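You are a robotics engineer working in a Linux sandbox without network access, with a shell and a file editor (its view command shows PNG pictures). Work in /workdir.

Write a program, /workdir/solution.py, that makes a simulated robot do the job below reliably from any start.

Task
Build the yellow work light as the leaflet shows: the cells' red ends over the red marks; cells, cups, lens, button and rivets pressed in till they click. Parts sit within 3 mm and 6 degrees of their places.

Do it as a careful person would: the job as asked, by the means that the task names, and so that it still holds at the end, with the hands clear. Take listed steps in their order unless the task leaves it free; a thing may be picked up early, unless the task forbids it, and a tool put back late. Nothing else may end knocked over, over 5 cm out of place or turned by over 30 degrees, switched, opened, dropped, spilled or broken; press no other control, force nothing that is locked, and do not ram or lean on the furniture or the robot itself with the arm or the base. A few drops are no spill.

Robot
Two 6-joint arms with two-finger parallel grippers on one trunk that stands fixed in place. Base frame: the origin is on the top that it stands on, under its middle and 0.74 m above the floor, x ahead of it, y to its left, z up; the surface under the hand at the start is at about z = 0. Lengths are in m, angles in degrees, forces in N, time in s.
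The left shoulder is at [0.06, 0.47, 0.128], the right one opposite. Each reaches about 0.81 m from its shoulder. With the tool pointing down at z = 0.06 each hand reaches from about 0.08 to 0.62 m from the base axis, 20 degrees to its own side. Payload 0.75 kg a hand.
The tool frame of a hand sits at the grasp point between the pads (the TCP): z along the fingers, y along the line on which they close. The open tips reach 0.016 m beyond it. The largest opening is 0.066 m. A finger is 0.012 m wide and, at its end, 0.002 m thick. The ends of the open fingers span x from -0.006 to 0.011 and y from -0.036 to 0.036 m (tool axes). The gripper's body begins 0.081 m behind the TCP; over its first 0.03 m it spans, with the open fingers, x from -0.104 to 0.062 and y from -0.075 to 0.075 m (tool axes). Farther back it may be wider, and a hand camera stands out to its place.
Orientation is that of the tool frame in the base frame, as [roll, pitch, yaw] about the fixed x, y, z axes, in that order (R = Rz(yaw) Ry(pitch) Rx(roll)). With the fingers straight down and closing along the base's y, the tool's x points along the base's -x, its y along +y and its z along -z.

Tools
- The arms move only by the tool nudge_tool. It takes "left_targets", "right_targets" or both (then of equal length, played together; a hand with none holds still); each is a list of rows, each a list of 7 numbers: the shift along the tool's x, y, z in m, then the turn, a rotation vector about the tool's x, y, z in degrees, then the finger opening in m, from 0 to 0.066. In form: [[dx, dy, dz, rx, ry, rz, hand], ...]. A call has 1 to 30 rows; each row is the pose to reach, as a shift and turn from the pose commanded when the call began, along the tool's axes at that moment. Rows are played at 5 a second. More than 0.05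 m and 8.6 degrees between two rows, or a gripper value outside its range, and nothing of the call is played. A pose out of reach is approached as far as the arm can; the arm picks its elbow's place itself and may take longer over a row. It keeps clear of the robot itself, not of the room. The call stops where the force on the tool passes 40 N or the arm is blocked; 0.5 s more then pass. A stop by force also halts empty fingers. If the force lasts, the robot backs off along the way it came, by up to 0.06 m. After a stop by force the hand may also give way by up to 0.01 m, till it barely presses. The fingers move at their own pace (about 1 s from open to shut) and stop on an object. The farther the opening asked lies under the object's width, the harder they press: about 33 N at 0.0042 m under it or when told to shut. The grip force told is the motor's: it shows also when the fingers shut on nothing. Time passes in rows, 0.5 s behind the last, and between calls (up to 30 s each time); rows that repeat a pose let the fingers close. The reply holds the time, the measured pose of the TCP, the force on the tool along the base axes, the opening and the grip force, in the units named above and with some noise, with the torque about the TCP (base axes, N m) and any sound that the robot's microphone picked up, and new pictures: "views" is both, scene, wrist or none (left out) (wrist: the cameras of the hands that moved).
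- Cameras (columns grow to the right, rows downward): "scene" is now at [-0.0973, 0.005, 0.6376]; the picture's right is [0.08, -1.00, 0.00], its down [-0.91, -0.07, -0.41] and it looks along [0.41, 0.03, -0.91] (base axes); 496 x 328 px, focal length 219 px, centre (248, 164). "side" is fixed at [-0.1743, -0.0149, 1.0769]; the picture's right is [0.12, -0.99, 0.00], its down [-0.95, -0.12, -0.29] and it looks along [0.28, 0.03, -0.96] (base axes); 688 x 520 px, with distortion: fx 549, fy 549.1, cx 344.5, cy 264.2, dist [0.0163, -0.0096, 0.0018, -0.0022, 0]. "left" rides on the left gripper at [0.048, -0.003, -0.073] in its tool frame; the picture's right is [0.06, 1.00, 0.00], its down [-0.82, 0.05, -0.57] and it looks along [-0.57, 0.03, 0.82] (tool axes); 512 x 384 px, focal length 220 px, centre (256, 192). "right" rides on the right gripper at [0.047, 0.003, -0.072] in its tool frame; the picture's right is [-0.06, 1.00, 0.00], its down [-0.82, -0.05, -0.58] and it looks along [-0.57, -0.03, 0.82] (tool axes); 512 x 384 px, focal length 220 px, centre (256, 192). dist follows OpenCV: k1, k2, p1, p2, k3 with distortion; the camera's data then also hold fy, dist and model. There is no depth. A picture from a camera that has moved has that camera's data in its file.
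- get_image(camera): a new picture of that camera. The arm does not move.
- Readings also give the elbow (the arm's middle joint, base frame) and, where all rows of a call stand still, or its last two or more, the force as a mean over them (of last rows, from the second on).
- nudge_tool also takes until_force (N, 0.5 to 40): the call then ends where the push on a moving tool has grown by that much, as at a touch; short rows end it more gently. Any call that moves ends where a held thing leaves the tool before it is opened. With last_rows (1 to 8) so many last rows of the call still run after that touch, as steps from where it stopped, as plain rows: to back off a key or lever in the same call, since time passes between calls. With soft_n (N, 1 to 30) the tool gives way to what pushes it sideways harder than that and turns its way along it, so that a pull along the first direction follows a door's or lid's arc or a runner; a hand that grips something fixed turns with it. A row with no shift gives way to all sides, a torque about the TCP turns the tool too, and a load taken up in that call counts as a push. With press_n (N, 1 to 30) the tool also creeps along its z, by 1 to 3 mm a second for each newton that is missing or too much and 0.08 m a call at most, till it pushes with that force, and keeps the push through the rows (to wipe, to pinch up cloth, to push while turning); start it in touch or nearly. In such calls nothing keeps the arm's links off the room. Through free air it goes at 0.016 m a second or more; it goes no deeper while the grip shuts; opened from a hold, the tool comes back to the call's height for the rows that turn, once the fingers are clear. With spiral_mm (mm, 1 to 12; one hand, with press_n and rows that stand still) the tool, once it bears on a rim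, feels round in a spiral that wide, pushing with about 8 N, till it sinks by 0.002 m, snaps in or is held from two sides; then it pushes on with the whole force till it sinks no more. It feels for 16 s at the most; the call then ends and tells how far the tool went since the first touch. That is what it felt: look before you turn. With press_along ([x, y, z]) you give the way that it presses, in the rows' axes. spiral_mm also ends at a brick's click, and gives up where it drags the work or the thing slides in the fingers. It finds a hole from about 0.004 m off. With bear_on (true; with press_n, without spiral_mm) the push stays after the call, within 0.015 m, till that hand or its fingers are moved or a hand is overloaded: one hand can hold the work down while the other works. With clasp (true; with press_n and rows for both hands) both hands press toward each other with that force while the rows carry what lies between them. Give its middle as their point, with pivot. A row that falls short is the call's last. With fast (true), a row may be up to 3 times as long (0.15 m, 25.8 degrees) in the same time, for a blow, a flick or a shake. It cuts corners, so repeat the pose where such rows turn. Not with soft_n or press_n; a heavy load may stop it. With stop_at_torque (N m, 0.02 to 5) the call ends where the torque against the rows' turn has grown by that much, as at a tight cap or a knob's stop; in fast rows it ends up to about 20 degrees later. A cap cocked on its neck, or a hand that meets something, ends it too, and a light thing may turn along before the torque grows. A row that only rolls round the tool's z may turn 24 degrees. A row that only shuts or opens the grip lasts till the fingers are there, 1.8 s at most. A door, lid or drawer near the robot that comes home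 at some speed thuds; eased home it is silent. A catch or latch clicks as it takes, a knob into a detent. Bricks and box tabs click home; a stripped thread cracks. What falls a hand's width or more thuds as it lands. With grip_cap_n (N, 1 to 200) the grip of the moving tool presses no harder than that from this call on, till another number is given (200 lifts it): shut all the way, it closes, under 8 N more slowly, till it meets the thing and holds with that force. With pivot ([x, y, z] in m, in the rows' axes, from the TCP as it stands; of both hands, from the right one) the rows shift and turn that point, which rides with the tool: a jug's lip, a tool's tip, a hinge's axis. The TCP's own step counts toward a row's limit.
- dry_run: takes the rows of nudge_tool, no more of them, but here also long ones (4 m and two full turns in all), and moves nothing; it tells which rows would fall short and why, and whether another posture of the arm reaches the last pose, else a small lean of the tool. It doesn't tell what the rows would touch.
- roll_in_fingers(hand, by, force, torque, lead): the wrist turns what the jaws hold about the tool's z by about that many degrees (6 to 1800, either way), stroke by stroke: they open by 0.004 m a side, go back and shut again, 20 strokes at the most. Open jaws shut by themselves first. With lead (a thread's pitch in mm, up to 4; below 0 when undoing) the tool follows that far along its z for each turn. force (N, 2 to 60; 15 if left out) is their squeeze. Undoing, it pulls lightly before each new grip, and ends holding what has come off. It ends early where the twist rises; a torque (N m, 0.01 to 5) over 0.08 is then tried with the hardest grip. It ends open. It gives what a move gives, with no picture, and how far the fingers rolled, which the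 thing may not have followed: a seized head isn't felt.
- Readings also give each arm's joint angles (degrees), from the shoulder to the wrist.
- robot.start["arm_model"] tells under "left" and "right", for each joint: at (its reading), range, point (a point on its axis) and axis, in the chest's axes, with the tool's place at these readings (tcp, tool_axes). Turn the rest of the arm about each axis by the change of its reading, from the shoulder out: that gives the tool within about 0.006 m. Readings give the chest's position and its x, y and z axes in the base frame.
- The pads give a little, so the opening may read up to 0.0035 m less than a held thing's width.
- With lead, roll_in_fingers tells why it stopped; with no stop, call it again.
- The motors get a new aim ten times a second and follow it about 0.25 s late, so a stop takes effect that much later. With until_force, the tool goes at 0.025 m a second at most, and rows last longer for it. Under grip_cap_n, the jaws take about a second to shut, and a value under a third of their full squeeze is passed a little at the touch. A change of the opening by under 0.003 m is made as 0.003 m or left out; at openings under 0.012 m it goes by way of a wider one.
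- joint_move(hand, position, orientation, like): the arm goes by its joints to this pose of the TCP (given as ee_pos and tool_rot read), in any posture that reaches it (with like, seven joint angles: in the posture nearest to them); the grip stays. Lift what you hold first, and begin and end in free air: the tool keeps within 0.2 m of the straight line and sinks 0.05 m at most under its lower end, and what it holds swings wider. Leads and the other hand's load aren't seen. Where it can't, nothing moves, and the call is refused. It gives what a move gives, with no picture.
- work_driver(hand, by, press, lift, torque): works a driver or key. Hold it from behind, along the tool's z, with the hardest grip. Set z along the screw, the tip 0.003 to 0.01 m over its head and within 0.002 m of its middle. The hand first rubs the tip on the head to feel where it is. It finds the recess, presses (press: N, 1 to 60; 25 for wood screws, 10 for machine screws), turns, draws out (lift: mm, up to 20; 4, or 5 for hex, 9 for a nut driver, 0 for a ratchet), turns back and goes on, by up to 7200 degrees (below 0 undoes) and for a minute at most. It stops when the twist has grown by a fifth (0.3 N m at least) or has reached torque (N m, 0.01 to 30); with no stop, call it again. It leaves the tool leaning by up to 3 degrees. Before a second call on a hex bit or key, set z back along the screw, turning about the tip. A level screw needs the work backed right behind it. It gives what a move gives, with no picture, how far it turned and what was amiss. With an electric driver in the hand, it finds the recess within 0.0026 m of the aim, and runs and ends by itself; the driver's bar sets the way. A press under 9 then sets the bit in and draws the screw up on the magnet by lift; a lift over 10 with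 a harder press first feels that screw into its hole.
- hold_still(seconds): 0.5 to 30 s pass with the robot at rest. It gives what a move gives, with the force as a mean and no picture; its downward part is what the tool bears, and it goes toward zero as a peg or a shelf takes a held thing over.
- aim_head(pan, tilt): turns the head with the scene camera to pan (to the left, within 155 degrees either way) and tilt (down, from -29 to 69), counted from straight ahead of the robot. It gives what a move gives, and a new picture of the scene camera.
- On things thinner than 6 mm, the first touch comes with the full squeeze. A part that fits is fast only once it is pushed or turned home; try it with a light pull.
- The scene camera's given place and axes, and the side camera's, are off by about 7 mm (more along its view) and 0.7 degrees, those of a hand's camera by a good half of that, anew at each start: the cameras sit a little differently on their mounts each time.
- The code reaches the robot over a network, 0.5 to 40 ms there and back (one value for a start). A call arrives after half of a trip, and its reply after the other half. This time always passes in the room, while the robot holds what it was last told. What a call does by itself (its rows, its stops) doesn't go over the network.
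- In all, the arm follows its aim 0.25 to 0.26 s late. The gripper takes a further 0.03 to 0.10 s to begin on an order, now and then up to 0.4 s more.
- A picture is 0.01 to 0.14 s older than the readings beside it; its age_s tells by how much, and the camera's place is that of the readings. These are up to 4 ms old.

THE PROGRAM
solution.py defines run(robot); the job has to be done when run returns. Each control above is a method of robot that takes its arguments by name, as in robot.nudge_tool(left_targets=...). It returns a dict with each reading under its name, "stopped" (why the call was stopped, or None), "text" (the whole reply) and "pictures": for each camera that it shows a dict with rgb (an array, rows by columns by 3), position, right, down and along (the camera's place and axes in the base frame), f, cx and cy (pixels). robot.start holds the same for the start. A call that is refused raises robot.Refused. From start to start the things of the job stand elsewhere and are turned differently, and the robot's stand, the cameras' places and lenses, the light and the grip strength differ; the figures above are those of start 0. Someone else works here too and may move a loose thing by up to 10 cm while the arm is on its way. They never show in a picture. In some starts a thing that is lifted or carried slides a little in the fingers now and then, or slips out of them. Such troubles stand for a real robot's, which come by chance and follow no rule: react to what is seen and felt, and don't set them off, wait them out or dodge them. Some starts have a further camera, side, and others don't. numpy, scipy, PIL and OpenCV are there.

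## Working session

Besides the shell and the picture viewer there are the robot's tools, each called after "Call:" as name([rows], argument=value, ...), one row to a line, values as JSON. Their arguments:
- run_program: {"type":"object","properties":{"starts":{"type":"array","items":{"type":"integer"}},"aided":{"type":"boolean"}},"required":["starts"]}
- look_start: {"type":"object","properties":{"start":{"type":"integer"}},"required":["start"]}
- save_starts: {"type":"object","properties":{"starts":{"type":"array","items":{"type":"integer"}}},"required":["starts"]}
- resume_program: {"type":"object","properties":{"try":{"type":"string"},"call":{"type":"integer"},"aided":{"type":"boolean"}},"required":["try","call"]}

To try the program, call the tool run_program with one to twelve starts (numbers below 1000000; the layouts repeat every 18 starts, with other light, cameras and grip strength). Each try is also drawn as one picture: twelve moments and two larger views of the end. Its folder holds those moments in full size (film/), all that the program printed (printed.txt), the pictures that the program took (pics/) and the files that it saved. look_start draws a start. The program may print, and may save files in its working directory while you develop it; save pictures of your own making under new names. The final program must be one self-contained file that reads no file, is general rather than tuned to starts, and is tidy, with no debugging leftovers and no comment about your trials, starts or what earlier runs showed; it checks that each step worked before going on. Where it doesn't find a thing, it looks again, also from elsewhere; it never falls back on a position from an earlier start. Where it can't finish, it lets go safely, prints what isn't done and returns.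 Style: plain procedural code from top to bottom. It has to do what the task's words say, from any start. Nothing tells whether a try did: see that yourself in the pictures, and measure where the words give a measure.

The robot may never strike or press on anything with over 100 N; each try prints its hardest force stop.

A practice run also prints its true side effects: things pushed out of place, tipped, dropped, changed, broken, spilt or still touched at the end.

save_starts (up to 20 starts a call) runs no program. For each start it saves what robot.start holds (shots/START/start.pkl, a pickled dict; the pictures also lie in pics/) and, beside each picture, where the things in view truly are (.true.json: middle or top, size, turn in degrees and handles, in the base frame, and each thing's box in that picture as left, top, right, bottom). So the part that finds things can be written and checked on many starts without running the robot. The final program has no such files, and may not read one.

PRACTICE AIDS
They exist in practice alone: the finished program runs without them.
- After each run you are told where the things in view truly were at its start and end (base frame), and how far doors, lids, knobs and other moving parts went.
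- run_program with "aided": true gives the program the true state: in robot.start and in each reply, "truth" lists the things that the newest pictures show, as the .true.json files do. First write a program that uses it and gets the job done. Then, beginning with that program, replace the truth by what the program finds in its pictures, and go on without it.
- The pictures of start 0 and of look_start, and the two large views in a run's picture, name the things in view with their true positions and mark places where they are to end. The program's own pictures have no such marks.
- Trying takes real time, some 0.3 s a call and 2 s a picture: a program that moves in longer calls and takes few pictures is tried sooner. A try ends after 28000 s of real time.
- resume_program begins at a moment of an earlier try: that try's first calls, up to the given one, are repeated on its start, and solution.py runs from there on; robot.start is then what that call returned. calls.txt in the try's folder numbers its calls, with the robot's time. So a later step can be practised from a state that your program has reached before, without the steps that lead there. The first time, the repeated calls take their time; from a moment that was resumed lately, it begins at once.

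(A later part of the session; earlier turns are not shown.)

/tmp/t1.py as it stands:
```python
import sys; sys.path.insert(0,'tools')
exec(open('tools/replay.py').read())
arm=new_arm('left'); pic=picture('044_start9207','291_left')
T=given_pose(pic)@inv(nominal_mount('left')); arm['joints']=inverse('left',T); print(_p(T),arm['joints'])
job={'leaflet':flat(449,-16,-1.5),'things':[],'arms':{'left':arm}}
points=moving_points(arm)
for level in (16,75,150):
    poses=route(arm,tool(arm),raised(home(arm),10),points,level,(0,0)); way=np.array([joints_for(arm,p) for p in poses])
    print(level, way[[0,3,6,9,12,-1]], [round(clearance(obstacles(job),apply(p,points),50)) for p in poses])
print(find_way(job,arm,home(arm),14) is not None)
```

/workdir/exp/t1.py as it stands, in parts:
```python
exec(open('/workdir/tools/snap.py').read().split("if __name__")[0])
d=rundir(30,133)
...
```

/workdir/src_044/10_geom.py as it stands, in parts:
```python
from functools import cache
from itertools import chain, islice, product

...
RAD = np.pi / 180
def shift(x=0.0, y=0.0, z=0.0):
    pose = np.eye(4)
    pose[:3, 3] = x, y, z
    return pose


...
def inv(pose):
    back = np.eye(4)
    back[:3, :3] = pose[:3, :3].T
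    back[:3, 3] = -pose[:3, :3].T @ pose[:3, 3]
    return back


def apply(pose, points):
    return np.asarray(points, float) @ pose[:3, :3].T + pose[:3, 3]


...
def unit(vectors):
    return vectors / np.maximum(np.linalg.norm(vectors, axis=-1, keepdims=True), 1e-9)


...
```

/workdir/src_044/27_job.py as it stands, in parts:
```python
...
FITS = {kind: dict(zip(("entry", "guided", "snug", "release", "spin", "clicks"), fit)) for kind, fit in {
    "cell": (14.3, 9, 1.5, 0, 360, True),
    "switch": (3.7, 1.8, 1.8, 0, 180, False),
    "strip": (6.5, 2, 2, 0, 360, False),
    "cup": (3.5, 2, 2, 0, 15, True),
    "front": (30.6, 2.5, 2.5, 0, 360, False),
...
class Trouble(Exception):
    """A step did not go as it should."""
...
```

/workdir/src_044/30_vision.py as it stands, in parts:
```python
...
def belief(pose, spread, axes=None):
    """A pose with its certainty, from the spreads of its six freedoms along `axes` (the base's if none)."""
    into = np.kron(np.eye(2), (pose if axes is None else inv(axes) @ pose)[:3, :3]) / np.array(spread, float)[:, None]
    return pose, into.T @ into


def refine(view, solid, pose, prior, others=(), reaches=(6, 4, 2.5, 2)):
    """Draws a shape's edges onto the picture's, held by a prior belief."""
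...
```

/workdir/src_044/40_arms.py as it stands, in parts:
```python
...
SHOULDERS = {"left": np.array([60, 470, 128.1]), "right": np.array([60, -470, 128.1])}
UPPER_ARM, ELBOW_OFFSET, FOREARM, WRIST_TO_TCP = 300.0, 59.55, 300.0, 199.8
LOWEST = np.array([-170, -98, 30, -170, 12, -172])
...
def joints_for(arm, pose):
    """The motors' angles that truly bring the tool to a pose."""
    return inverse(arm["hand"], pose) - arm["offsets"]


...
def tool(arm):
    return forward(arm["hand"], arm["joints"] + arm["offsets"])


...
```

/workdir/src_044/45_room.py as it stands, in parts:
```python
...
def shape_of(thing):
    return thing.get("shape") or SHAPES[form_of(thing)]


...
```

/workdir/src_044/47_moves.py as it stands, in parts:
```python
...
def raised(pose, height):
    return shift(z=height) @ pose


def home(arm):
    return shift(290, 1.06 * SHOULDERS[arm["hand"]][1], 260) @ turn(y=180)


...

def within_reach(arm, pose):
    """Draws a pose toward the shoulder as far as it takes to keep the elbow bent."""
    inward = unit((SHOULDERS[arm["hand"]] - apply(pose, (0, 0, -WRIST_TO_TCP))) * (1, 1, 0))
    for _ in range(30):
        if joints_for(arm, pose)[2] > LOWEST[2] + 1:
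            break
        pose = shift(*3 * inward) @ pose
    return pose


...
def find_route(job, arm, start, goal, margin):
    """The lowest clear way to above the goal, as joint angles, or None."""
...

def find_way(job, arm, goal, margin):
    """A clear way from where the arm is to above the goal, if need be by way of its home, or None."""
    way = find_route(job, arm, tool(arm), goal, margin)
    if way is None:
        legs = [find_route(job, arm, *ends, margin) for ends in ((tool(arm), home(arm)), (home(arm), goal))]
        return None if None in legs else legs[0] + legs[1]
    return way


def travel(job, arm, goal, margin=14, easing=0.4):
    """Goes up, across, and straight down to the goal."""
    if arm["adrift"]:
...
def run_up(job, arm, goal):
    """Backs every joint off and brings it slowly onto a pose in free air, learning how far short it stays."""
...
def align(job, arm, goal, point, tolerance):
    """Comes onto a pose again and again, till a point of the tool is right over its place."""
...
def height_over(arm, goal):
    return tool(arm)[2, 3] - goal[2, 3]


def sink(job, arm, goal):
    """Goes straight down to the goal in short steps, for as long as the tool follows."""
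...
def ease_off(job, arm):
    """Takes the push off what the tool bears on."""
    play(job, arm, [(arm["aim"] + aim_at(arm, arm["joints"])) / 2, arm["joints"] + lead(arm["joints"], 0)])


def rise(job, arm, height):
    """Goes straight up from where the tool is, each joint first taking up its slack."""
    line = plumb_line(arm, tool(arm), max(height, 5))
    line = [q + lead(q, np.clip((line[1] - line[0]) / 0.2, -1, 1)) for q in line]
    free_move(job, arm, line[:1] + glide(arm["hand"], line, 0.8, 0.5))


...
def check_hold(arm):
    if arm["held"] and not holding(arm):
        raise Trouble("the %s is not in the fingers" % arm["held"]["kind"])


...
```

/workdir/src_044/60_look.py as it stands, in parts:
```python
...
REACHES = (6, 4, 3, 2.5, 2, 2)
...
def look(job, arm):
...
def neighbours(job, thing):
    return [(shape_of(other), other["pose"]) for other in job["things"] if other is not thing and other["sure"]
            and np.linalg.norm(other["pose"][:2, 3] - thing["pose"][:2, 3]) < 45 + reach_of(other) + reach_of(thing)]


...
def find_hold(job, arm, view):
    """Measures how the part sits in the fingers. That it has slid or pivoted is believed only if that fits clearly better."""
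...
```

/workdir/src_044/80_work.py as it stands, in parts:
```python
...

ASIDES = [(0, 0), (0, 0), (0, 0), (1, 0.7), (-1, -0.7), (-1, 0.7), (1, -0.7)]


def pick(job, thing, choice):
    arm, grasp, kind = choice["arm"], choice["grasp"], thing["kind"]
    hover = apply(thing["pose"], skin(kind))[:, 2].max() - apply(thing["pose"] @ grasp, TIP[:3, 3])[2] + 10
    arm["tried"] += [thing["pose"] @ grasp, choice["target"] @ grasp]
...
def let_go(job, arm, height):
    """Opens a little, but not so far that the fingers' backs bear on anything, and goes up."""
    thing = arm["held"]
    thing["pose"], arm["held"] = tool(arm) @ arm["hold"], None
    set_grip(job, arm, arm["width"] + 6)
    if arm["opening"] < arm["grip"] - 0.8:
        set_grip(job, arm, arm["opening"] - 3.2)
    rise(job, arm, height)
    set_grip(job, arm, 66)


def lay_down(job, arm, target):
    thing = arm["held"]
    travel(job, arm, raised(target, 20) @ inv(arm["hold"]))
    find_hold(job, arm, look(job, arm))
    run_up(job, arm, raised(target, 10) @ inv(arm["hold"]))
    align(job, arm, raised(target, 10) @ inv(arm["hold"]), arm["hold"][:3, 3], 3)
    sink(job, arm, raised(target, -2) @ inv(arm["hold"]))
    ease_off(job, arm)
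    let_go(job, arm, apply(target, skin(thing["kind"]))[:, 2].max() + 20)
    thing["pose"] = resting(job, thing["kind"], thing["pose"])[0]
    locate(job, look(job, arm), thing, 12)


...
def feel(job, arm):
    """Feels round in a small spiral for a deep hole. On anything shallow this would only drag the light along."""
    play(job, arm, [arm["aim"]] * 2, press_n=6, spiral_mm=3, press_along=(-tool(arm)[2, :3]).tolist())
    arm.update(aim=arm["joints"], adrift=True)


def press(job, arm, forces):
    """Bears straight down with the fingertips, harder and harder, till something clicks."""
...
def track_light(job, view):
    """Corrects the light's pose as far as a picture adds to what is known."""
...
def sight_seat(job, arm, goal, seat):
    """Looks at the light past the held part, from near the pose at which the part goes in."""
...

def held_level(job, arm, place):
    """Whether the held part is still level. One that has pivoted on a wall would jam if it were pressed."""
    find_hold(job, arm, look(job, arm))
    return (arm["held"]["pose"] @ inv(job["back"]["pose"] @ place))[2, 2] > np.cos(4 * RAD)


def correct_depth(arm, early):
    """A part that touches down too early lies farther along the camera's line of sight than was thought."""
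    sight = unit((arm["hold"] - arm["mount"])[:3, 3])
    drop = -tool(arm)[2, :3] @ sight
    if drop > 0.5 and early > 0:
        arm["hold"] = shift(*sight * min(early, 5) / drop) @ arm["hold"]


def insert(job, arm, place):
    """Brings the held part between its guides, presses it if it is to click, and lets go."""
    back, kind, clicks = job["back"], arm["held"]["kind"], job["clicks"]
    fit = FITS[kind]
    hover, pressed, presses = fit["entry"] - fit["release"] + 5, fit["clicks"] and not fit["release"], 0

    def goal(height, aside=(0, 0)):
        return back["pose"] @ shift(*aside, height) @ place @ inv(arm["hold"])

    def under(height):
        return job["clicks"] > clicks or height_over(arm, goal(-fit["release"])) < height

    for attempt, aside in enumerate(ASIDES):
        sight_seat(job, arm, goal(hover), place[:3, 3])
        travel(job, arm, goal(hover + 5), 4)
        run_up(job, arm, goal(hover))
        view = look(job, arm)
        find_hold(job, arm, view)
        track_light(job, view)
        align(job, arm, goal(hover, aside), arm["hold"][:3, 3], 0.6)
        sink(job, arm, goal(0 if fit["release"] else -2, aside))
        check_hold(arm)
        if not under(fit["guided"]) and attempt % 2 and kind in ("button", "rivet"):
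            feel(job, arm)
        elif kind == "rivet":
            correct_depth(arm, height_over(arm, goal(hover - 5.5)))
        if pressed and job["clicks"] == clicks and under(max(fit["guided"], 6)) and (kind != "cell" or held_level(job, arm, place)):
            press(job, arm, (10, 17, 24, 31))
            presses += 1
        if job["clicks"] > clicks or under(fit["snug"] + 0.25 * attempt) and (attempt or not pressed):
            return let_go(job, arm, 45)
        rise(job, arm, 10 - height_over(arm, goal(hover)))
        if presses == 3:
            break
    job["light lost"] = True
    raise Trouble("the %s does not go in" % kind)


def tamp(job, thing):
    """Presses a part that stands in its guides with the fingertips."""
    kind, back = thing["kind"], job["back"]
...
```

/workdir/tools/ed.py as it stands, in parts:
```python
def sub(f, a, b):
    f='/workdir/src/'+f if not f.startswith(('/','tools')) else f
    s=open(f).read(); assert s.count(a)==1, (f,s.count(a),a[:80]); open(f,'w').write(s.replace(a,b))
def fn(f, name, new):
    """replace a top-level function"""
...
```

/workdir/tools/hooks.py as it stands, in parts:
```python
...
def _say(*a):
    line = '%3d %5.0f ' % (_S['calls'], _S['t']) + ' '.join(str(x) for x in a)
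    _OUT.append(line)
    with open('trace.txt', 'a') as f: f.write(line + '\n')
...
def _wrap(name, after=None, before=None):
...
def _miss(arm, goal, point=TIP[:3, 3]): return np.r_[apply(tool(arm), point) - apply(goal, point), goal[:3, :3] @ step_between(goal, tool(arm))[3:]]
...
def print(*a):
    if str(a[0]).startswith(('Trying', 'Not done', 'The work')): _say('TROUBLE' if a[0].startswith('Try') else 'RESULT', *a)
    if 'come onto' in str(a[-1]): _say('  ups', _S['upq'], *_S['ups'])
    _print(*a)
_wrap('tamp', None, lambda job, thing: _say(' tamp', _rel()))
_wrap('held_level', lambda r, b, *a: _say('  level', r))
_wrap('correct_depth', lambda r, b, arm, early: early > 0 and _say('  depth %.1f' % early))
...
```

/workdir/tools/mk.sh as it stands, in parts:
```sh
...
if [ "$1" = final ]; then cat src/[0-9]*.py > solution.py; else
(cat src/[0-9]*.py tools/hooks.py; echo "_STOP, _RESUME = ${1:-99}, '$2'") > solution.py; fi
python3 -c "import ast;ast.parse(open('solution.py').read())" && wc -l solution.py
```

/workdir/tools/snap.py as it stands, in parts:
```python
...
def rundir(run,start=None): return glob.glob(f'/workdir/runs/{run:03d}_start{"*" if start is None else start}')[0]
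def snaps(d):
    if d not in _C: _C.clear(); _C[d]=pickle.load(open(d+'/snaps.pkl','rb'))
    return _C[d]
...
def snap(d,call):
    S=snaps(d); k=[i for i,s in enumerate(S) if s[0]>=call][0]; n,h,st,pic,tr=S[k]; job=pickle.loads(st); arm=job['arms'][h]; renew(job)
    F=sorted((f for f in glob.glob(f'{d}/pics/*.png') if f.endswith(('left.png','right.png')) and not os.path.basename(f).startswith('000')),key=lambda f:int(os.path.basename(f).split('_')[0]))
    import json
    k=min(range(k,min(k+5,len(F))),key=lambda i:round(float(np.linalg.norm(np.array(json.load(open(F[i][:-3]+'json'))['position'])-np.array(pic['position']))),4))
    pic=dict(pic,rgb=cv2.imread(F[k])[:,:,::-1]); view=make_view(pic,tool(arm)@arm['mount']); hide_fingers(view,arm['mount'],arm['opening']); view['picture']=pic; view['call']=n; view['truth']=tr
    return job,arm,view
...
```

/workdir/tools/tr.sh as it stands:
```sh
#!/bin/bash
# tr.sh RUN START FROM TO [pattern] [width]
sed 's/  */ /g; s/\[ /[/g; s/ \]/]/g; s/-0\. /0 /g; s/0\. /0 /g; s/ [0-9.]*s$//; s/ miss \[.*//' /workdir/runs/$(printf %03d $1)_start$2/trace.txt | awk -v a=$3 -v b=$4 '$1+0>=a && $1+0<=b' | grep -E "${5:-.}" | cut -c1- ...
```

```bash
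cd /workdir; diff -r src src_044 && echo same; cat > /tmp/e1.py <<'E'
import sys; sys.path.insert(0,'/workdir/tools')
from ed import *
sub('10_geom.py','from itertools import chain, islice, product','from itertools import chain, islice, product')
sub('47_moves.py','''def within_reach(arm, pose):
    """Draws a pose toward the shoulder as far as it takes to keep the elbow bent."""
    inward = unit((SHOULDERS[arm["hand"]] - apply(pose, (0, 0, -WRIST_TO_TCP))) * (1, 1, 0))
    for _ in range(30):
        if joints_for(arm, pose)[2] > LOWEST[2] + 1:
            break
        pose = shift(*3 * inward) @ pose
    return pose
''','''def drawn_in(arm, pose, by):
    return shift(*by * unit((SHOULDERS[arm["hand"]] - apply(pose, (0, 0, -WRIST_TO_TCP))) * (1, 1, 0))) @ pose


def within_reach(arm, pose):
    """Draws a pose toward the shoulder as far as it takes to keep the elbow bent."""
    for _ in range(30):
        if joints_for(arm, pose)[2] > LOWEST[2] + 1:
            break
        pose = drawn_in(arm, pose, 3)
    return pose
''')
fn('47_moves.py','find_way','''
def find_way(job, arm, goal, margin):
    """A clear way from where the arm is to above the goal, if need be by way of its home or drawn in from the mast, or None."""
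    start = tool(arm)
    tucked = raised(drawn_in(arm, start, 100), max(0, 150 - start[2, 3]))
    for stops in ((), (home(arm),), (tucked, home(arm))):
        legs = [find_route(job, arm, *ends, margin) for ends in zip((start, *stops), (*stops, goal))]
        if None not in legs:
            return list(chain(*legs))
    return None
''')
sub('80_work.py','''    """Opens a little, but not so far that the fingers' backs bear on anything, and goes up."""
    thing = arm["held"]
''','''    """Stops pushing, opens a little, but not so far that the fingers' backs bear on anything, and goes up."""
    thing = arm["held"]
    ease_off(job, arm)
''')
sub('80_work.py','''    sink(job, arm, raised(target, -2) @ inv(arm["hold"]))
    ease_off(job, arm)
''','''    sink(job, arm, raised(target, -2) @ inv(arm["hold"]))
''')
fn('80_work.py','held_level','''
def lower_cell(job, arm, stops):
    """Sinks the held cell from stop to stop while it stays level. Gives the side whose end has met a wall of the bay, or 0."""
    for stop in stops:
        sink(job, arm, stop)
        find_hold(job, arm, look(job, arm))
        slope = (inv(job["back"]["pose"]) @ arm["held"]["pose"])[2, 2]
        if abs(slope) > np.sin(3.5 * RAD):
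            return np.sign(slope)
    return 0


def comes_free(job, arm, height):
    """Lifts the held part out of its guides. If it has caught there and brings the light along, both are set down again."""
    back, below, clicks = job["back"], tool(arm), job["clicks"]
    rise(job, arm, height)
    view = look(job, arm)
    stays, follows = (refine(view, shape_of(back), pose, belief(pose, [3] * 6), neighbours(job, back), (9, 7) + REACHES)
                      for pose in (back["pose"], tool(arm) @ inv(below) @ back["pose"]))
    lifted = follows["score"] > max(stays["score"], 0.5) and follows["pose"][2, 3] > 8
    if lifted or job["clicks"] > clicks:
        sink(job, arm, below)
        return False
    return True
''')
fn('80_work.py','insert','''
def insert(job, arm, place):
    """Brings the held part between its guides, presses it if it is to click, and lets go."""
    back, kind, clicks = job["back"], arm["held"]["kind"], job["clicks"]
    fit = FITS[kind]
    hover, pressed, presses = fit["entry"] - fit["release"] + 5, fit["clicks"] and not fit["release"], 0

    def goal(height, aside=(0, 0)):
        return back["pose"] @ shift(*aside, height) @ place @ inv(arm["hold"])

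    def under(height):
        return job["clicks"] > clicks or height_over(arm, goal(-fit["release"])) < height

    along, askew = CELL_BIAS * (place @ inv(arm["hold"]))[0, 0] if kind == "cell" else 0, 0
    for attempt, (x, y) in enumerate(ASIDES):
        aside = (x + along, y)
        sight_seat(job, arm, goal(hover), place[:3, 3])
        travel(job, arm, goal(hover + 5), 4)
        run_up(job, arm, goal(hover))
        view = look(job, arm)
        find_hold(job, arm, view)
        track_light(job, view)
        align(job, arm, goal(hover, aside), arm["hold"][:3, 3], 0.6)
        if kind == "cell":
            askew = lower_cell(job, arm, [goal(ABOVE_CLIPS, aside), goal(-2, aside)])
            along -= 0.7 * askew
        else:
            sink(job, arm, goal(0 if fit["release"] else -2, aside))
        check_hold(arm)
        if not under(fit["guided"]) and attempt % 2 and kind in ("button", "rivet"):
            feel(job, arm)
        elif kind == "rivet":
            correct_depth(arm, height_over(arm, goal(hover - 5.5)))
        if pressed and job["clicks"] == clicks and under(max(fit["guided"], 6)) and not askew:
            press(job, arm, (10, 17, 24, 31))
            presses += 1
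        is_in = job["clicks"] > clicks or under(fit["snug"] + 0.25 * attempt) and (attempt or not pressed)
        if is_in or not comes_free(job, arm, 10 - height_over(arm, goal(hover))):
            return let_go(job, arm, 45)
        if presses == 3:
            break
    job["light lost"] = True
    raise Trouble("the %s does not go in" % kind)
''')
sub('80_work.py','''(1, -0.7)]
''','''(1, -0.7)]

# A held cell looks this much nearer to the camera's side than it is. At this height over its seat
# it is between the end walls of its bay, but not yet in the clips.
CELL_BIAS, ABOVE_CLIPS = 0.4, 10
''')
sub('tools/hooks.py',"_wrap('held_level', lambda r, b, *a: _say('  level', r))","""_wrap('lower_cell', lambda r, b, *a: _say('  level', not r, r))
_wrap('comes_free', lambda r, b, *a: _say('  free', r))
_wrap('set_grip', lambda r, b, job, arm, o: 0 < o < 66 and _say('  open %.1f' % o, 'got %.1f' % arm['opening'], 'moved', _miss(arm, b)[:3]), lambda job, arm, o: tool(arm))""")
E
python3 /tmp/e1.py; python3 /tmp/t1.py | tail -1
cat > /tmp/t5.py <<'E'
import sys,copy
exec(open('/workdir/tools/snap.py').read().split('if __name__')[0])
import re
def test(d,n0,n1,drop):
    job,arm,view=snap(d,n0); find_hold(job,arm,view); track_light(job,view); below=raised(tool(arm),-drop); B=job['back']['pose']
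    job,arm,view=snap(d,n1); back=job['back']
    if not arm['held']: return
    stays,follows=(refine(view,shape_of(back),pose,belief(pose,[3]*6),neighbours(job,back),(9,7)+REACHES) for pose in (back['pose'],tool(arm)@inv(below)@back['pose']))
    return arm['held']['kind'],round(stays['score'],2),round(follows['score'],2),round(follows['pose'][2,3],1),round(tool(arm)[2,3]-below[2,3])
print(test(rundir(45,9225),65,68,0)); print(test(rundir(45,9243),70,73,0)); print(test(rundir(22,81),98,101,0)); print(test(rundir(31,153),100,103,0))
out=[]
for d in sorted(glob.glob('/workdir/runs/0[34]*_start*'))[::3]:
    if not os.path.exists(d+'/snaps.pkl'): continue
    for l in open(d+'/trace.txt'):
        m=re.match(r'\s*(\d+)\s+\d+\s+track',l)
        if m:
            n=int(m.group(1))
            try: r=test(d,n,n,18)
            except Exception as e: r=None
            if r: out.append(r)
for k in FITS:
    R=np.array([r[1:] for r in out if r[0]==k])
    if len(R): print(k,len(R),'stays min %.2f med %.2f'%(R[:,0].min(),np.median(R[:,0])),'follows max %.2f'%R[:,1].max(),'false',((R[:,1]>np.maximum(R[:,0],.5))&(R[:,2]>8)).sum(), R[(R[:,1]>.4)&(R[:,2]>8)][:4].tolist())
E
timeout 560 python3 /tmp/t5.py
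```

```text
same
True
('cell', np.float64(0.12), np.float64(0.82), np.float64(33.6), 41)
('cell', np.float64(0.1), np.float64(0.78), np.float64(41.4), 45)Traceback (most recent call last):
  File "/tmp/t5.py", line 10, in <module>
    print(test(rundir(45,9225),65,68,0)); print(test(rundir(45,9243),70,73,0)); print(test(rundir(22,81),98,101,0)); print(test(rundir(31,153),100,103,0))
                                                                                      ~~~~^^^^^^^^^^^^^^^^^^^^^^^^
  File "/tmp/t5.py", line 5, in test
    job,arm,view=snap(d,n0); find_hold(job,arm,view); track_light(job,view); below=raised(tool(arm),-drop); B=job['back']['pose']
                 ~~~~^^^^^^
  File "<string>", line 20, in snap
ValueError: min() iterable argument is empty
```

```bash
cd /workdir; sed -i 's/; print(test(rundir(22,81),98,101,0)); print(test(rundir(31,153),100,103,0))//' /tmp/t5.py; timeout 560 python3 /tmp/t5.py; df -h /workdir | tail -1; du -sh runs
```

```text
('cell', np.float64(0.12), np.float64(0.82), np.float64(33.6), 41)
('cell', np.float64(0.1), np.float64(0.78), np.float64(41.4), 45)
cell 52 stays min 0.75 med 0.85 follows max 0.56 false 0 []
switch 31 stays min 0.81 med 0.91 follows max 0.92 false 0 [[0.81, 0.67, 11.3, 18.0], [0.89, 0.51, 12.0, 18.0], [0.91, 0.69, 8.4, 18.0], [0.92, 0.62, 18.6, 18.0]]
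strip 46 stays min 0.20 med 0.82 follows max 0.51 false 0 [[0.85, 0.48, 10.0, 18.0], [0.8, 0.51, 10.7, 18.0]]
cup 97 stays min 0.58 med 0.79 follows max 0.91 false 0 [[0.81, 0.41, 13.6, 18.0], [0.88, 0.47, 12.1, 18.0], [0.85, 0.41, 10.2, 18.0], [0.82, 0.41, 11.6, 18.0]]
front 154 stays min 0.00 med 0.00 follows max 0.00 false 0 []
lens 39 stays min 0.72 med 0.91 follows max 0.94 false 0 [[0.83, 0.46, 14.6, 18.0], [0.86, 0.47, 16.7, 18.0], [0.72, 0.44, 17.8, 18.0]]
button 26 stays min 0.84 med 0.89 follows max 0.80 false 0 [[0.89, 0.64, 8.2, 18.0], [0.91, 0.42, 12.2, 18.0]]
rivet 110 stays min 0.51 med 0.85 follows max 0.94 false 3 [[0.86, 0.42, 10.6, 18.0], [0.88, 0.91, 8.6, 18.0], [0.72, 0.56, 9.8, 18.0], [0.85, 0.45, 11.5, 18.0]]
/dev/vda        252G   12G   70G  14% /
9.6G	runs
```

```bash
cd /workdir; python3 - <<'E'
import sys; sys.path.insert(0,'/workdir/tools')
from ed import *
sub('80_work.py','follows["score"] > max(stays["score"], 0.5) and','follows["score"] > stays["score"] + 0.45 and')
E
tools/mk.sh 4
```

```text
2278 solution.py
```

Call:
run_program(starts=[9225,9243,9279,9297,9315,9333], aided=true)

```text
start 9225: the program ran to its end; ended at 319 s after 171 calls; force stops 0; side effects: none; picture: runs/049_start9225/film.png
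truly, at the start (base frame, m): work light back middle [0.186, -0.089, 0.022], turned -84.0 degrees; switch board middle [0.022, 0.125, 0.012], turned 158.0 degrees; lamp strip middle [0.121, -0.301, 0.006], turned -152.0 degrees; work light front middle [0.316, -0.476, 0.017], turned 143.0 degrees; lithium cell middle [0.352, 0.326, 0.009], turned 54.0 degrees; lithium cell middle [0.06, 0.221, 0.009], turned 139.0 degrees; beam cup middle [0.335, -0.043, 0.008], turned -149.0 degrees; beam cup middle [0.295, -0.16, 0.008], turned -145.0 degrees; beam cup middle [0.064, -0.188, 0.008], turned 73.0 degrees; beam cup middle [0.491, -0.34, 0.008], turned -77.0 degrees; bar lens middle [0.39, 0.084, 0.006], turned -81.0 degrees; rubber button middle [0.283, -0.085, 0.009], turned 138.0 degrees; push rivet middle [0.252, 0.017, 0.006], turned 47.0 degrees; push rivet middle [0.352, -0.128, 0.006], turned 130.0 degrees; push rivet middle [0.101, -0.034, 0.006], turned 10.0 degrees; push rivet middle [0.281, 0.058, 0.006], turned 21.0 degrees
truly, at the end (base frame, m): work light back middle [0.186, -0.09, 0.022], turned -84.0 degrees; switch board middle [0.193, -0.164, 0.034], turned -84.0 degrees; lamp strip middle [0.184, -0.074, 0.025], turned -84.0 degrees; work light front middle [0.316, -0.476, 0.017], turned 143.0 degrees; lithium cell middle [0.188, -0.104, 0.013], turned -84.0 degrees; lithium cell middle [0.181, -0.032, 0.014], turned -84.0 degrees; beam cup middle [0.335, -0.043, 0.008], turned -149.0 degrees; beam cup middle [0.295, -0.16, 0.008], turned -145.0 degrees; beam cup middle [0.064, -0.188, 0.008], turned 73.0 degrees; beam cup middle [0.491, -0.34, 0.008], turned -77.0 degrees; bar lens middle [0.39, 0.084, 0.006], turned -81.0 degrees; rubber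 button middle [0.283, -0.085, 0.009], turned 138.0 degrees; push rivet middle [0.252, 0.017, 0.006], turned 47.0 degrees; push rivet middle [0.352, -0.128, 0.006], turned 130.0 degrees; push rivet middle [0.101, -0.034, 0.006], turned 10.0 degrees; push rivet middle [0.281, 0.058, 0.006], turned 21.0 degrees
170   319 END cpu 22

start 9243: the program ran to its end; ended at 320 s after 170 calls; force stops 0; side effects: none; picture: runs/049_start9243/film.png
truly, at the start (base frame, m): work light back middle [0.186, -0.089, 0.022], turned -84.0 degrees; switch board middle [0.022, 0.125, 0.012], turned 158.0 degrees; lamp strip middle [0.121, -0.301, 0.006], turned -152.0 degrees; work light front middle [0.316, -0.476, 0.017], turned 143.0 degrees; lithium cell middle [0.352, 0.326, 0.009], turned 54.0 degrees; lithium cell middle [0.06, 0.221, 0.009], turned 139.0 degrees; beam cup middle [0.335, -0.043, 0.008], turned -149.0 degrees; beam cup middle [0.295, -0.16, 0.008], turned -145.0 degrees; beam cup middle [0.064, -0.188, 0.008], turned 73.0 degrees; beam cup middle [0.491, -0.34, 0.008], turned -77.0 degrees; bar lens middle [0.39, 0.084, 0.006], turned -81.0 degrees; rubber button middle [0.283, -0.085, 0.009], turned 137.0 degrees; push rivet middle [0.252, 0.017, 0.006], turned 47.0 degrees; push rivet middle [0.352, -0.128, 0.006], turned 130.0 degrees; push rivet middle [0.101, -0.034, 0.006], turned 10.0 degrees; push rivet middle [0.281, 0.058, 0.006], turned 21.0 degrees
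truly, at the end (base frame, m): work light back middle [0.187, -0.09, 0.022], turned -84.0 degrees; switch board middle [0.195, -0.163, 0.034], turned -84.0 degrees; lamp strip middle [0.185, -0.073, 0.025], turned -84.0 degrees; work light front middle [0.316, -0.476, 0.017], turned 143.0 degrees; lithium cell middle [0.188, -0.104, 0.013], turned -85.0 degrees; lithium cell middle [0.181, -0.032, 0.013], turned -84.0 degrees; beam cup middle [0.335, -0.043, 0.008], turned -149.0 degrees; beam cup middle [0.295, -0.16, 0.008], turned -145.0 degrees; beam cup middle [0.064, -0.188, 0.008], turned 73.0 degrees; beam cup middle [0.491, -0.34, 0.008], turned -77.0 degrees; bar lens middle [0.39, 0.084, 0.006], turned -81.0 degrees; rubber button middle [0.283, -0.085, 0.009], turned 137.0 degrees; push rivet middle [0.252, 0.017, 0.006], turned 47.0 degrees; push rivet middle [0.352, -0.128, 0.006], turned 130.0 degrees; push rivet middle [0.101, -0.034, 0.006], turned 10.0 degrees; push rivet middle [0.281, 0.058, 0.006], turned 21.0 degrees
169   320 END cpu 21

start 9279: the program ran to its end; ended at 332 s after 178 calls; force stops 0; side effects: none; picture: runs/049_start9279/film.png
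truly, at the start (base frame, m): work light back middle [0.186, -0.089, 0.022], turned -84.0 degrees; switch board middle [0.022, 0.125, 0.012], turned 158.0 degrees; lamp strip middle [0.121, -0.301, 0.006], turned -152.0 degrees; work light front middle [0.316, -0.476, 0.017], turned 143.0 degrees; lithium cell middle [0.352, 0.326, 0.009], turned 54.0 degrees; lithium cell middle [0.06, 0.221, 0.009], turned 139.0 degrees; beam cup middle [0.335, -0.043, 0.008], turned -149.0 degrees; beam cup middle [0.295, -0.16, 0.008], turned -145.0 degrees; beam cup middle [0.064, -0.188, 0.008], turned 73.0 degrees; beam cup middle [0.491, -0.34, 0.008], turned -77.0 degrees; bar lens middle [0.39, 0.084, 0.006], turned -81.0 degrees; rubber button middle [0.283, -0.085, 0.009], turned 138.0 degrees; push rivet middle [0.252, 0.017, 0.006], turned 47.0 degrees; push rivet middle [0.352, -0.128, 0.006], turned 130.0 degrees; push rivet middle [0.101, -0.034, 0.006], turned 10.0 degrees; push rivet middle [0.281, 0.058, 0.006], turned 21.0 degrees
truly, at the end (base frame, m): work light back middle [0.186, -0.089, 0.022], turned -84.0 degrees; switch board middle [0.194, -0.162, 0.034], turned -84.0 degrees; lamp strip middle [0.184, -0.072, 0.025], turned -84.0 degrees; work light front middle [0.316, -0.476, 0.017], turned 143.0 degrees; lithium cell middle [0.188, -0.103, 0.013], turned -85.0 degrees; lithium cell middle [0.18, -0.031, 0.013], turned -84.0 degrees; beam cup middle [0.335, -0.043, 0.008], turned -149.0 degrees; beam cup middle [0.295, -0.16, 0.008], turned -145.0 degrees; beam cup middle [0.064, -0.188, 0.008], turned 73.0 degrees; beam cup middle [0.491, -0.34, 0.008], turned -77.0 degrees; bar lens middle [0.39, 0.084, 0.006], turned -81.0 degrees; rubber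 button middle [0.283, -0.085, 0.009], turned 138.0 degrees; push rivet middle [0.252, 0.017, 0.006], turned 47.0 degrees; push rivet middle [0.352, -0.128, 0.006], turned 130.0 degrees; push rivet middle [0.101, -0.034, 0.006], turned 10.0 degrees; push rivet middle [0.281, 0.058, 0.006], turned 21.0 degrees
177   332 END cpu 22

start 9297: the program ran to its end; ended at 321 s after 172 calls; force stops 0; side effects: none; picture: runs/049_start9297/film.png
truly, at the start (base frame, m): work light back middle [0.186, -0.089, 0.022], turned -84.0 degrees; switch board middle [0.022, 0.125, 0.012], turned 158.0 degrees; lamp strip middle [0.121, -0.301, 0.006], turned -152.0 degrees; work light front middle [0.316, -0.476, 0.017], turned 143.0 degrees; lithium cell middle [0.352, 0.326, 0.009], turned 54.0 degrees; lithium cell middle [0.06, 0.221, 0.009], turned 139.0 degrees; beam cup middle [0.335, -0.043, 0.008], turned -149.0 degrees; beam cup middle [0.295, -0.16, 0.008], turned -145.0 degrees; beam cup middle [0.064, -0.188, 0.008], turned 73.0 degrees; beam cup middle [0.491, -0.34, 0.008], turned -77.0 degrees; bar lens middle [0.39, 0.084, 0.006], turned -81.0 degrees; rubber button middle [0.283, -0.085, 0.009], turned 138.0 degrees; push rivet middle [0.252, 0.017, 0.006], turned 47.0 degrees; push rivet middle [0.352, -0.128, 0.006], turned 130.0 degrees; push rivet middle [0.101, -0.034, 0.006], turned 10.0 degrees; push rivet middle [0.281, 0.058, 0.006], turned 21.0 degrees
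truly, at the end (base frame, m): work light back middle [0.186, -0.09, 0.022], turned -84.0 degrees; switch board middle [0.194, -0.163, 0.034], turned -84.0 degrees; lamp strip middle [0.185, -0.072, 0.025], turned -85.0 degrees; work light front middle [0.316, -0.476, 0.017], turned 143.0 degrees; lithium cell middle [0.188, -0.104, 0.013], turned -84.0 degrees; lithium cell middle [0.18, -0.031, 0.013], turned -84.0 degrees; beam cup middle [0.335, -0.043, 0.008], turned -149.0 degrees; beam cup middle [0.295, -0.16, 0.008], turned -145.0 degrees; beam cup middle [0.064, -0.188, 0.008], turned 73.0 degrees; beam cup middle [0.491, -0.34, 0.008], turned -77.0 degrees; bar lens middle [0.39, 0.084, 0.006], turned -81.0 degrees; rubber button middle [0.283, -0.085, 0.009], turned 138.0 degrees; push rivet middle [0.252, 0.017, 0.006], turned 47.0 degrees; push rivet middle [0.352, -0.128, 0.006], turned 130.0 degrees; push rivet middle [0.101, -0.034, 0.006], turned 10.0 degrees; push rivet middle [0.281, 0.058, 0.006], turned 21.0 degrees
171   321 END cpu 22

start 9315: the program ran to its end; ended at 325 s after 172 calls; force stops 0; side effects: none; picture: runs/049_start9315/film.png
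truly, at the start (base frame, m): work light back middle [0.186, -0.089, 0.022], turned -84.0 degrees; switch board middle [0.022, 0.125, 0.012], turned 158.0 degrees; lamp strip middle [0.121, -0.301, 0.006], turned -152.0 degrees; work light front middle [0.316, -0.476, 0.017], turned 143.0 degrees; lithium cell middle [0.352, 0.326, 0.009], turned 54.0 degrees; lithium cell middle [0.06, 0.221, 0.009], turned 139.0 degrees; beam cup middle [0.335, -0.043, 0.008], turned -149.0 degrees; beam cup middle [0.295, -0.16, 0.008], turned -145.0 degrees; beam cup middle [0.064, -0.188, 0.008], turned 73.0 degrees; beam cup middle [0.491, -0.34, 0.008], turned -77.0 degrees; bar lens middle [0.39, 0.084, 0.006], turned -81.0 degrees; rubber button middle [0.283, -0.085, 0.009], turned 137.0 degrees; push rivet middle [0.252, 0.017, 0.006], turned 47.0 degrees; push rivet middle [0.352, -0.128, 0.006], turned 130.0 degrees; push rivet middle [0.101, -0.034, 0.006], turned 10.0 degrees; push rivet middle [0.281, 0.058, 0.006], turned 21.0 degrees
truly, at the end (base frame, m): work light back middle [0.187, -0.09, 0.022], turned -84.0 degrees; switch board middle [0.194, -0.163, 0.034], turned -84.0 degrees; lamp strip middle [0.185, -0.073, 0.025], turned -84.0 degrees; work light front middle [0.316, -0.476, 0.017], turned 143.0 degrees; lithium cell middle [0.188, -0.104, 0.013], turned -84.0 degrees; lithium cell middle [0.181, -0.031, 0.013], turned -84.0 degrees; beam cup middle [0.335, -0.043, 0.008], turned -149.0 degrees; beam cup middle [0.295, -0.16, 0.008], turned -145.0 degrees; beam cup middle [0.064, -0.188, 0.008], turned 73.0 degrees; beam cup middle [0.491, -0.34, 0.008], turned -77.0 degrees; bar lens middle [0.39, 0.084, 0.006], turned -81.0 degrees; rubber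 button middle [0.283, -0.085, 0.009], turned 137.0 degrees; push rivet middle [0.252, 0.017, 0.006], turned 47.0 degrees; push rivet middle [0.352, -0.128, 0.006], turned 130.0 degrees; push rivet middle [0.101, -0.034, 0.006], turned 10.0 degrees; push rivet middle [0.281, 0.058, 0.006], turned 21.0 degrees
171   325 END cpu 22

start 9333: the program ran to its end; ended at 319 s after 170 calls; force stops 0; side effects: none; picture: runs/049_start9333/film.png
truly, at the start (base frame, m): work light back middle [0.186, -0.089, 0.022], turned -84.0 degrees; switch board middle [0.022, 0.125, 0.012], turned 158.0 degrees; lamp strip middle [0.121, -0.301, 0.006], turned -152.0 degrees; work light front middle [0.316, -0.476, 0.017], turned 143.0 degrees; lithium cell middle [0.352, 0.326, 0.009], turned 54.0 degrees; lithium cell middle [0.06, 0.221, 0.009], turned 139.0 degrees; beam cup middle [0.335, -0.043, 0.008], turned -149.0 degrees; beam cup middle [0.295, -0.16, 0.008], turned -145.0 degrees; beam cup middle [0.064, -0.188, 0.008], turned 73.0 degrees; beam cup middle [0.491, -0.34, 0.008], turned -77.0 degrees; bar lens middle [0.39, 0.084, 0.006], turned -81.0 degrees; rubber button middle [0.283, -0.085, 0.009], turned 137.0 degrees; push rivet middle [0.252, 0.017, 0.006], turned 47.0 degrees; push rivet middle [0.352, -0.128, 0.006], turned 130.0 degrees; push rivet middle [0.101, -0.034, 0.006], turned 10.0 degrees; push rivet middle [0.281, 0.058, 0.006], turned 21.0 degrees
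truly, at the end (base frame, m): work light back middle [0.187, -0.089, 0.022], turned -84.0 degrees; switch board middle [0.194, -0.162, 0.034], turned -84.0 degrees; lamp strip middle [0.185, -0.072, 0.025], turned -84.0 degrees; work light front middle [0.316, -0.476, 0.017], turned 143.0 degrees; lithium cell middle [0.188, -0.103, 0.014], turned -84.0 degrees; lithium cell middle [0.181, -0.03, 0.014], turned -84.0 degrees; beam cup middle [0.335, -0.043, 0.008], turned -149.0 degrees; beam cup middle [0.295, -0.16, 0.008], turned -145.0 degrees; beam cup middle [0.064, -0.188, 0.008], turned 73.0 degrees; beam cup middle [0.491, -0.34, 0.008], turned -77.0 degrees; bar lens middle [0.39, 0.084, 0.006], turned -81.0 degrees; rubber button middle [0.283, -0.085, 0.009], turned 137.0 degrees; push rivet middle [0.252, 0.017, 0.006], turned 47.0 degrees; push rivet middle [0.352, -0.128, 0.006], turned 130.0 degrees; push rivet middle [0.101, -0.034, 0.006], turned 10.0 degrees; push rivet middle [0.281, 0.058, 0.006], turned 21.0 degrees
169   319 END cpu 22
```

```bash
cd /workdir; ls runs | tail -7; for s in 9225 9243 9279 9297 9315 9333; do echo "== $s"; tools/tr.sh 49 $s 56 200 'level|free|open [0-9.]* got|press|sink.*/1[0-9]|TROUBLE' 130; done | head -90
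```

```text
048_start9207
049_start9225
049_start9243
049_start9279
049_start9297
049_start9315
049_start9333
== 9225
 67 150 sink 0.1,0.3,10.2/8 0.1,0.2,8.7/12 0.1,0.1,8.7/13
 68 150 level True 0
 71 154 press -0.1,0.1,-0.2/12 -0.2,0.2,-4.2/13 0.1,0.3,-4.5/-3
 73 156 open 24.0 got 24.0 moved [0.2 -0.1 0.1]
102 205 sink 0.3,-0.7,8.7/9 0.3,-1.1,7.2/12 0.4,-1.4,7.1/12
103 206 level True 0
106 209 press -0.1,0.1,-0.1/10 -0.1,0.3,-5.0/14 0.0,0.7,-4.7/-4
108 211 open 24.0 got 23.9 moved [0.3 0.3 0.1]
138 270 sink 0.1,-0.2,5.2/5 -0.3,0.0,2.3/12 -0.3,0.0,2.3/13
140 272 open 22.0 got 21.8 moved [0 0.1 0.]
165 314 sink -0.3,-0.4,7.9/5 -0.0,-0.1,1.8/4 -0.0,-0.1,1.5/12
167 316 open 54.0 got 54.3 moved [0.2 0.1 0.1]
== 9243
 68 152 sink 0.4,-0.7,8.9/8 0.2,-1.2,5.4/9 0.6,-1.2,2.4/12
 69 153 level True 0
 71 155 open 24.0 got 24.1 moved [0.2 0 0.1]
104 212 sink 0.6,-0.2,9.3/8 0.6,-0.6,7.4/13 0.4,-0.7,6.5/8 0.5,-0.8,6.5/11
105 213 level True 0
107 215 press -0.3,0.3,-2.6/8 0.1,1.4,-3.3/-4
109 217 open 24.0 got 23.8 moved [0.3 0.2 0.1]
138 274 sink 0.6,0.4,5.7/10 0.8,0.4,1.3/12 0.9,0.4,1.2/13
140 276 open 22.0 got 22.0 moved [0.1 0.3 -0.]
164 315 sink -0.1,0.2,5.7/4 0.1,0.5,2.3/9 0.2,0.6,2.3/14
166 317 open 54.0 got 54.4 moved [-0.1 -0.3 0.1]
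== 9279
 67 148 sink 0.1,-0.9,7.8/9 0.0,-0.7,4.5/8 0.0,-0.7,4.2/10
 68 149 level False 1.0
 75 158 free False
 77 160 open 24.0 got 23.8 moved [0.3 0.1 0.1]
114 224 sink 0.1,-0.4,7.9/10 0.1,-0.5,4.7/9 -0.0,-0.5,2.7/8
115 225 level True 0
117 227 open 24.0 got 23.8 moved [0.3 -0.8 0.2]
147 286 sink -0.1,-0.2,4.3/4 0.1,0.2,1.6/9 0.1,0.2,1.5/13
149 288 open 22.0 got 21.7 moved [0.1 0 -0.]
172 326 sink -0.0,-0.1,7.0/5 -0.2,0.1,1.9/6 -0.2,0.0,1.8/10
174 328 open 54.0 got 54.2 moved [0.1 0 -0.]
== 9297
 68 153 sink 0.3,-0.7,8.9/7 0.2,-0.8,7.8/11 0.2,-0.8,7.5/12
 69 154 level True 0
 72 157 press -0.3,0.1,-3.1/9 -0.2,0.2,-5.5/14 0.0,0.2,-5.4/-2
 74 159 open 24.0 got 23.9 moved [0.3 0 0.1]
105 212 level True 0
108 216 press -0.2,0.4,-4.0/9 -0.4,0.7,-6.2/9 -0.2,0.7,-6.1/-3
110 217 open 24.0 got 23.9 moved [0.5 -0.1 1.]
141 276 sink 0.4,0.1,6.4/10 0.4,0.3,1.5/8 0.4,0.3,1.5/12
143 278 open 22.0 got 21.8 moved [0.1 0.8 -0.5]
166 316 sink 0.2,-1.0,4.6/2 0.3,-0.2,1.9/6 0.3,-0.0,1.7/13
168 318 open 54.0 got 54.3 moved [0 0.1 0.]
== 9315
 67 151 sink 0.2,0.3,9.2/7 0.1,0.4,5.9/9 0.1,0.3,2.3/11
 68 151 level True 0
 70 154 open 24.0 got 24.1 moved [0.3 0.1 0.1]
102 209 sink 1.6,-1.2,10.5/3 0.8,-1.6,7.7/8 0.8,-1.9,7.5/11
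103 209 level True 0
106 213 press -0.1,-0.0,-0.0/9 -0.4,0.3,-5.5/13 -0.3,0.3,-5.4/-3
108 215 open 24.0 got 23.8 moved [0.2 0.3 0.]
139 275 sink 0.6,-0.5,4.0/4 0.4,0.1,1.4/10 0.4,0.1,1.4/10
141 277 open 22.0 got 21.8 moved [0 0.1 0.1]
166 320 sink 0.3,-0.1,8.2/10 -0.6,-0.2,2.6/6 -0.7,-0.2,2.3/10
168 322 open 54.0 got 54.3 moved [0.4 -0.1 0.1]
== 9333
 68 152 sink 0.4,-0.3,8.6/8 0.5,-0.3,7.3/13 0.5,-0.3,7.1/15
 69 153 level False 1.0
 75 160 free False
 77 162 open 24.0 got 23.9 moved [0.1 0 0.1]
107 212 level True 0
109 214 open 24.0 got 23.9 moved [0.2 0.1 0.1]
138 271 sink 0.8,0.3,6.2/11 0.5,0.2,1.5/13 0.5,0.2,1.5/12
140 273 open 22.0 got 21.9 moved [0 0.2 0.1]
164 314 sink -0.1,-0.4,6.9/3 -0.0,0.3,2.1/9 0.1,0.4,2.1/11
166 316 open 54.0 got 54.3 moved [0.1 0.1 0.]
```

```bash
cd /workdir; for s in 9279 9333; do echo "== $s"; tools/tr.sh 49 $s 55 82 . 170; done; echo; tools/tr.sh 49 9225 56 72 . 170;  tools/tr.sh 49 9315 90 108 . 170
```

```text
== 9279
 57 133 fit back r10 s0.81 n202 step [-0.1 -0.6 0.3 -0.1 0 -0.1] at [187.5 -87.1 0.3 -83.7]
 57 133 sight [17. -1.] doubt 0.26 foreseen 0.25
 60 139 hold True step [0 0.1 -0.1 0 0.1 0.2] open 16.8
 60 139 track [-0.2 0.5 -0.2 0 0 0.1]
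 61 141 align 1 from [-1. 1.5 -4.4 0.6 0 -0.3] to [0.5 0.2 0.6 0.1 0.1 0.1] trim [-1 -16 -28 -4 4 1]
 63 144 sink 0.5,-0.1,4.8/3 0.7,-0.2,-0.6/4
 64 144 hold True step [0 0.1 0 0 0 -0.] open 16.8
 67 148 sink 0.1,-0.9,7.8/9 0.0,-0.7,4.5/8 0.0,-0.7,4.2/10
 68 149 hold True step [0.5 0.1 2.6 0 -8.6 -0.1] open 16.8
 68 149 level False 1.0
 75 158 sink 0.0,0.9,20.1/2 0.1,0.3,14.3/2 0.2,0.0,7.7/3 -0.0,0.6,1.0/2 0.0,0.7,0.1/3
 75 158 free False
 77 160 open 24.0 got 23.8 moved [0.3 0.1 0.1]
 80 164 track [0 0 0.3 0 0 -0.]
 80 164 tamp back [0.186, -0.089, 0.022] -84.0 | cell[-59.3 0.2 15.] y0 t70
 82 168 fit back r10 s0.92 n136 step [0 -0.3 -0.3 0 0 -0.1] at [187.7 -86.8 0.1 -83.8]
== 9333
 57 134 fit back r10 s0.70 n182 step [-0.1 -0.6 -0.1 0 -0.1 -0.] at [188.4 -87.5 -0.1 -83.7]
 57 134 sight [16. -1.] doubt 0.34 foreseen 0.23
 60 140 hold True step [0.1 0.1 -0.1 0 0 0.4] open 16.9
 60 140 track [-0.1 0.2 -0.3 0 0.1 0.]
 62 144 align 2 from [0.2 0.7 -3.5 0.4 0.1 -0.4] to [-0.5 0.3 0.5 0 -0.1 -0.1] trim [4 -10 -37 -13 15 9]
 64 147 sink 0.2,-0.0,4.1/4 0.5,-0.0,-0.1/3
 65 148 hold True step [0 0.1 0 0 0 0.1] open 16.9
 68 152 sink 0.4,-0.3,8.6/8 0.5,-0.3,7.3/13 0.5,-0.3,7.1/15
 69 153 hold True step [0.5 -0.1 2.5 0 -8.1 -0.2] open 16.9
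 69 153 level False 1.0
 70 154 TEXT heard: snap
 75 160 sink -0.9,1.4,19.4/2 -0.3,0.7,12.7/3 0.5,1.1,5.9/2 0.3,0.7,-0.3/3
 75 160 free False
 77 162 open 24.0 got 23.9 moved [0.1 0 0.1]
 80 165 track [-0.4 0.6 0.7 0 0 -0.1]
 80 165 DONE cell by hand [1.2 0.2 -2.3] back [0.187, -0.089, 0.022] -84.0 | cell[-59.3 0.2 14.] y0 t68
 80 165 STEP 1 cell
 82 170 fit cell r28 s0.92 n80 step [-0.1 10.2 -7.7 -6.1 0 -0.] at [348.5 331. 0.1 54.1]
 82 170 inspect cell True
 82 170 plan cell cost 4.6 left open 29 tool [349.5 332.4 20.3 -180 10 -125.9] -> [190.9 -102.6 24.5 -180 10.1 96.2]

 57 134 fit back r10 s0.79 n177 step [-0.2 -0.2 -0.2 -0.1 -0.1 -0.1] at [188.1 -87.4 -0.2 -83.8]
 57 134 sight [-14. 1.] doubt 0.23 foreseen 0.21
 60 140 hold True step [0.2 0.1 -1.2 0 2.3 0.] open 17.0
 60 140 track [-0.1 -0.5 0.1 0 0 0.]
 61 142 align 1 from [0.2 1.2 -1.1 2.5 0.2 -0.2] to [0.1 0.5 -2.1 0.3 0 0.3] trim [6 -20 -23 -19 12 22]
 63 145 sink -0.1,-0.3,2.4/5 0.3,0.1,0.3/4
 64 146 hold True step [0.1 0 -0.1 0 -0.1 -0.1] open 17.0
 67 150 sink 0.1,0.3,10.2/8 0.1,0.2,8.7/12 0.1,0.1,8.7/13
 68 150 hold True step [0.3 0.1 -0.2 0 -0.2 -0.1] open 17.0
 68 150 level True 0
 70 153 TEXT heard: snap
 71 154 press -0.1,0.1,-0.2/12 -0.2,0.2,-4.2/13 0.1,0.3,-4.5/-3
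 90 189 fit back r10 s0.85 n128 step [0.2 0.3 -0.2 0 0 0.1] at [187.9 -87. -0.1 -83.7]
 90 189 sight [12. 2.] doubt 0.34 foreseen 0.33
 93 195 hold True step [0 0.1 -0.1 0 0 0.3] open 16.8
 93 195 track [-0.3 0.3 0 0 0 -0.1]
 95 200 align 2 from [-0.3 1.3 -4.7 0.6 0.2 -0.2] to [0.2 0.4 -1.7 0.2 -0.4 -0.1] trim [1 -20 -81 -10 31 -16]
 98 204 sink 0.9,-1.5,5.7/5 1.4,-0.7,1.5/3 1.4,-0.6,1.1/4
 99 205 hold True step [-0.1 0 -0.1 0 0.1 0.1] open 16.8
102 209 sink 1.6,-1.2,10.5/3 0.8,-1.6,7.7/8 0.8,-1.9,7.5/11
103 209 hold True step [0 0 -0.1 0 0 0.1] open 16.8
103 209 level True 0
105 212 TEXT heard: snap
106 213 press -0.1,-0.0,-0.0/9 -0.4,0.3,-5.5/13 -0.3,0.3,-5.4/-3
108 215 open 24.0 got 23.8 moved [0.2 0.3 0.]
```

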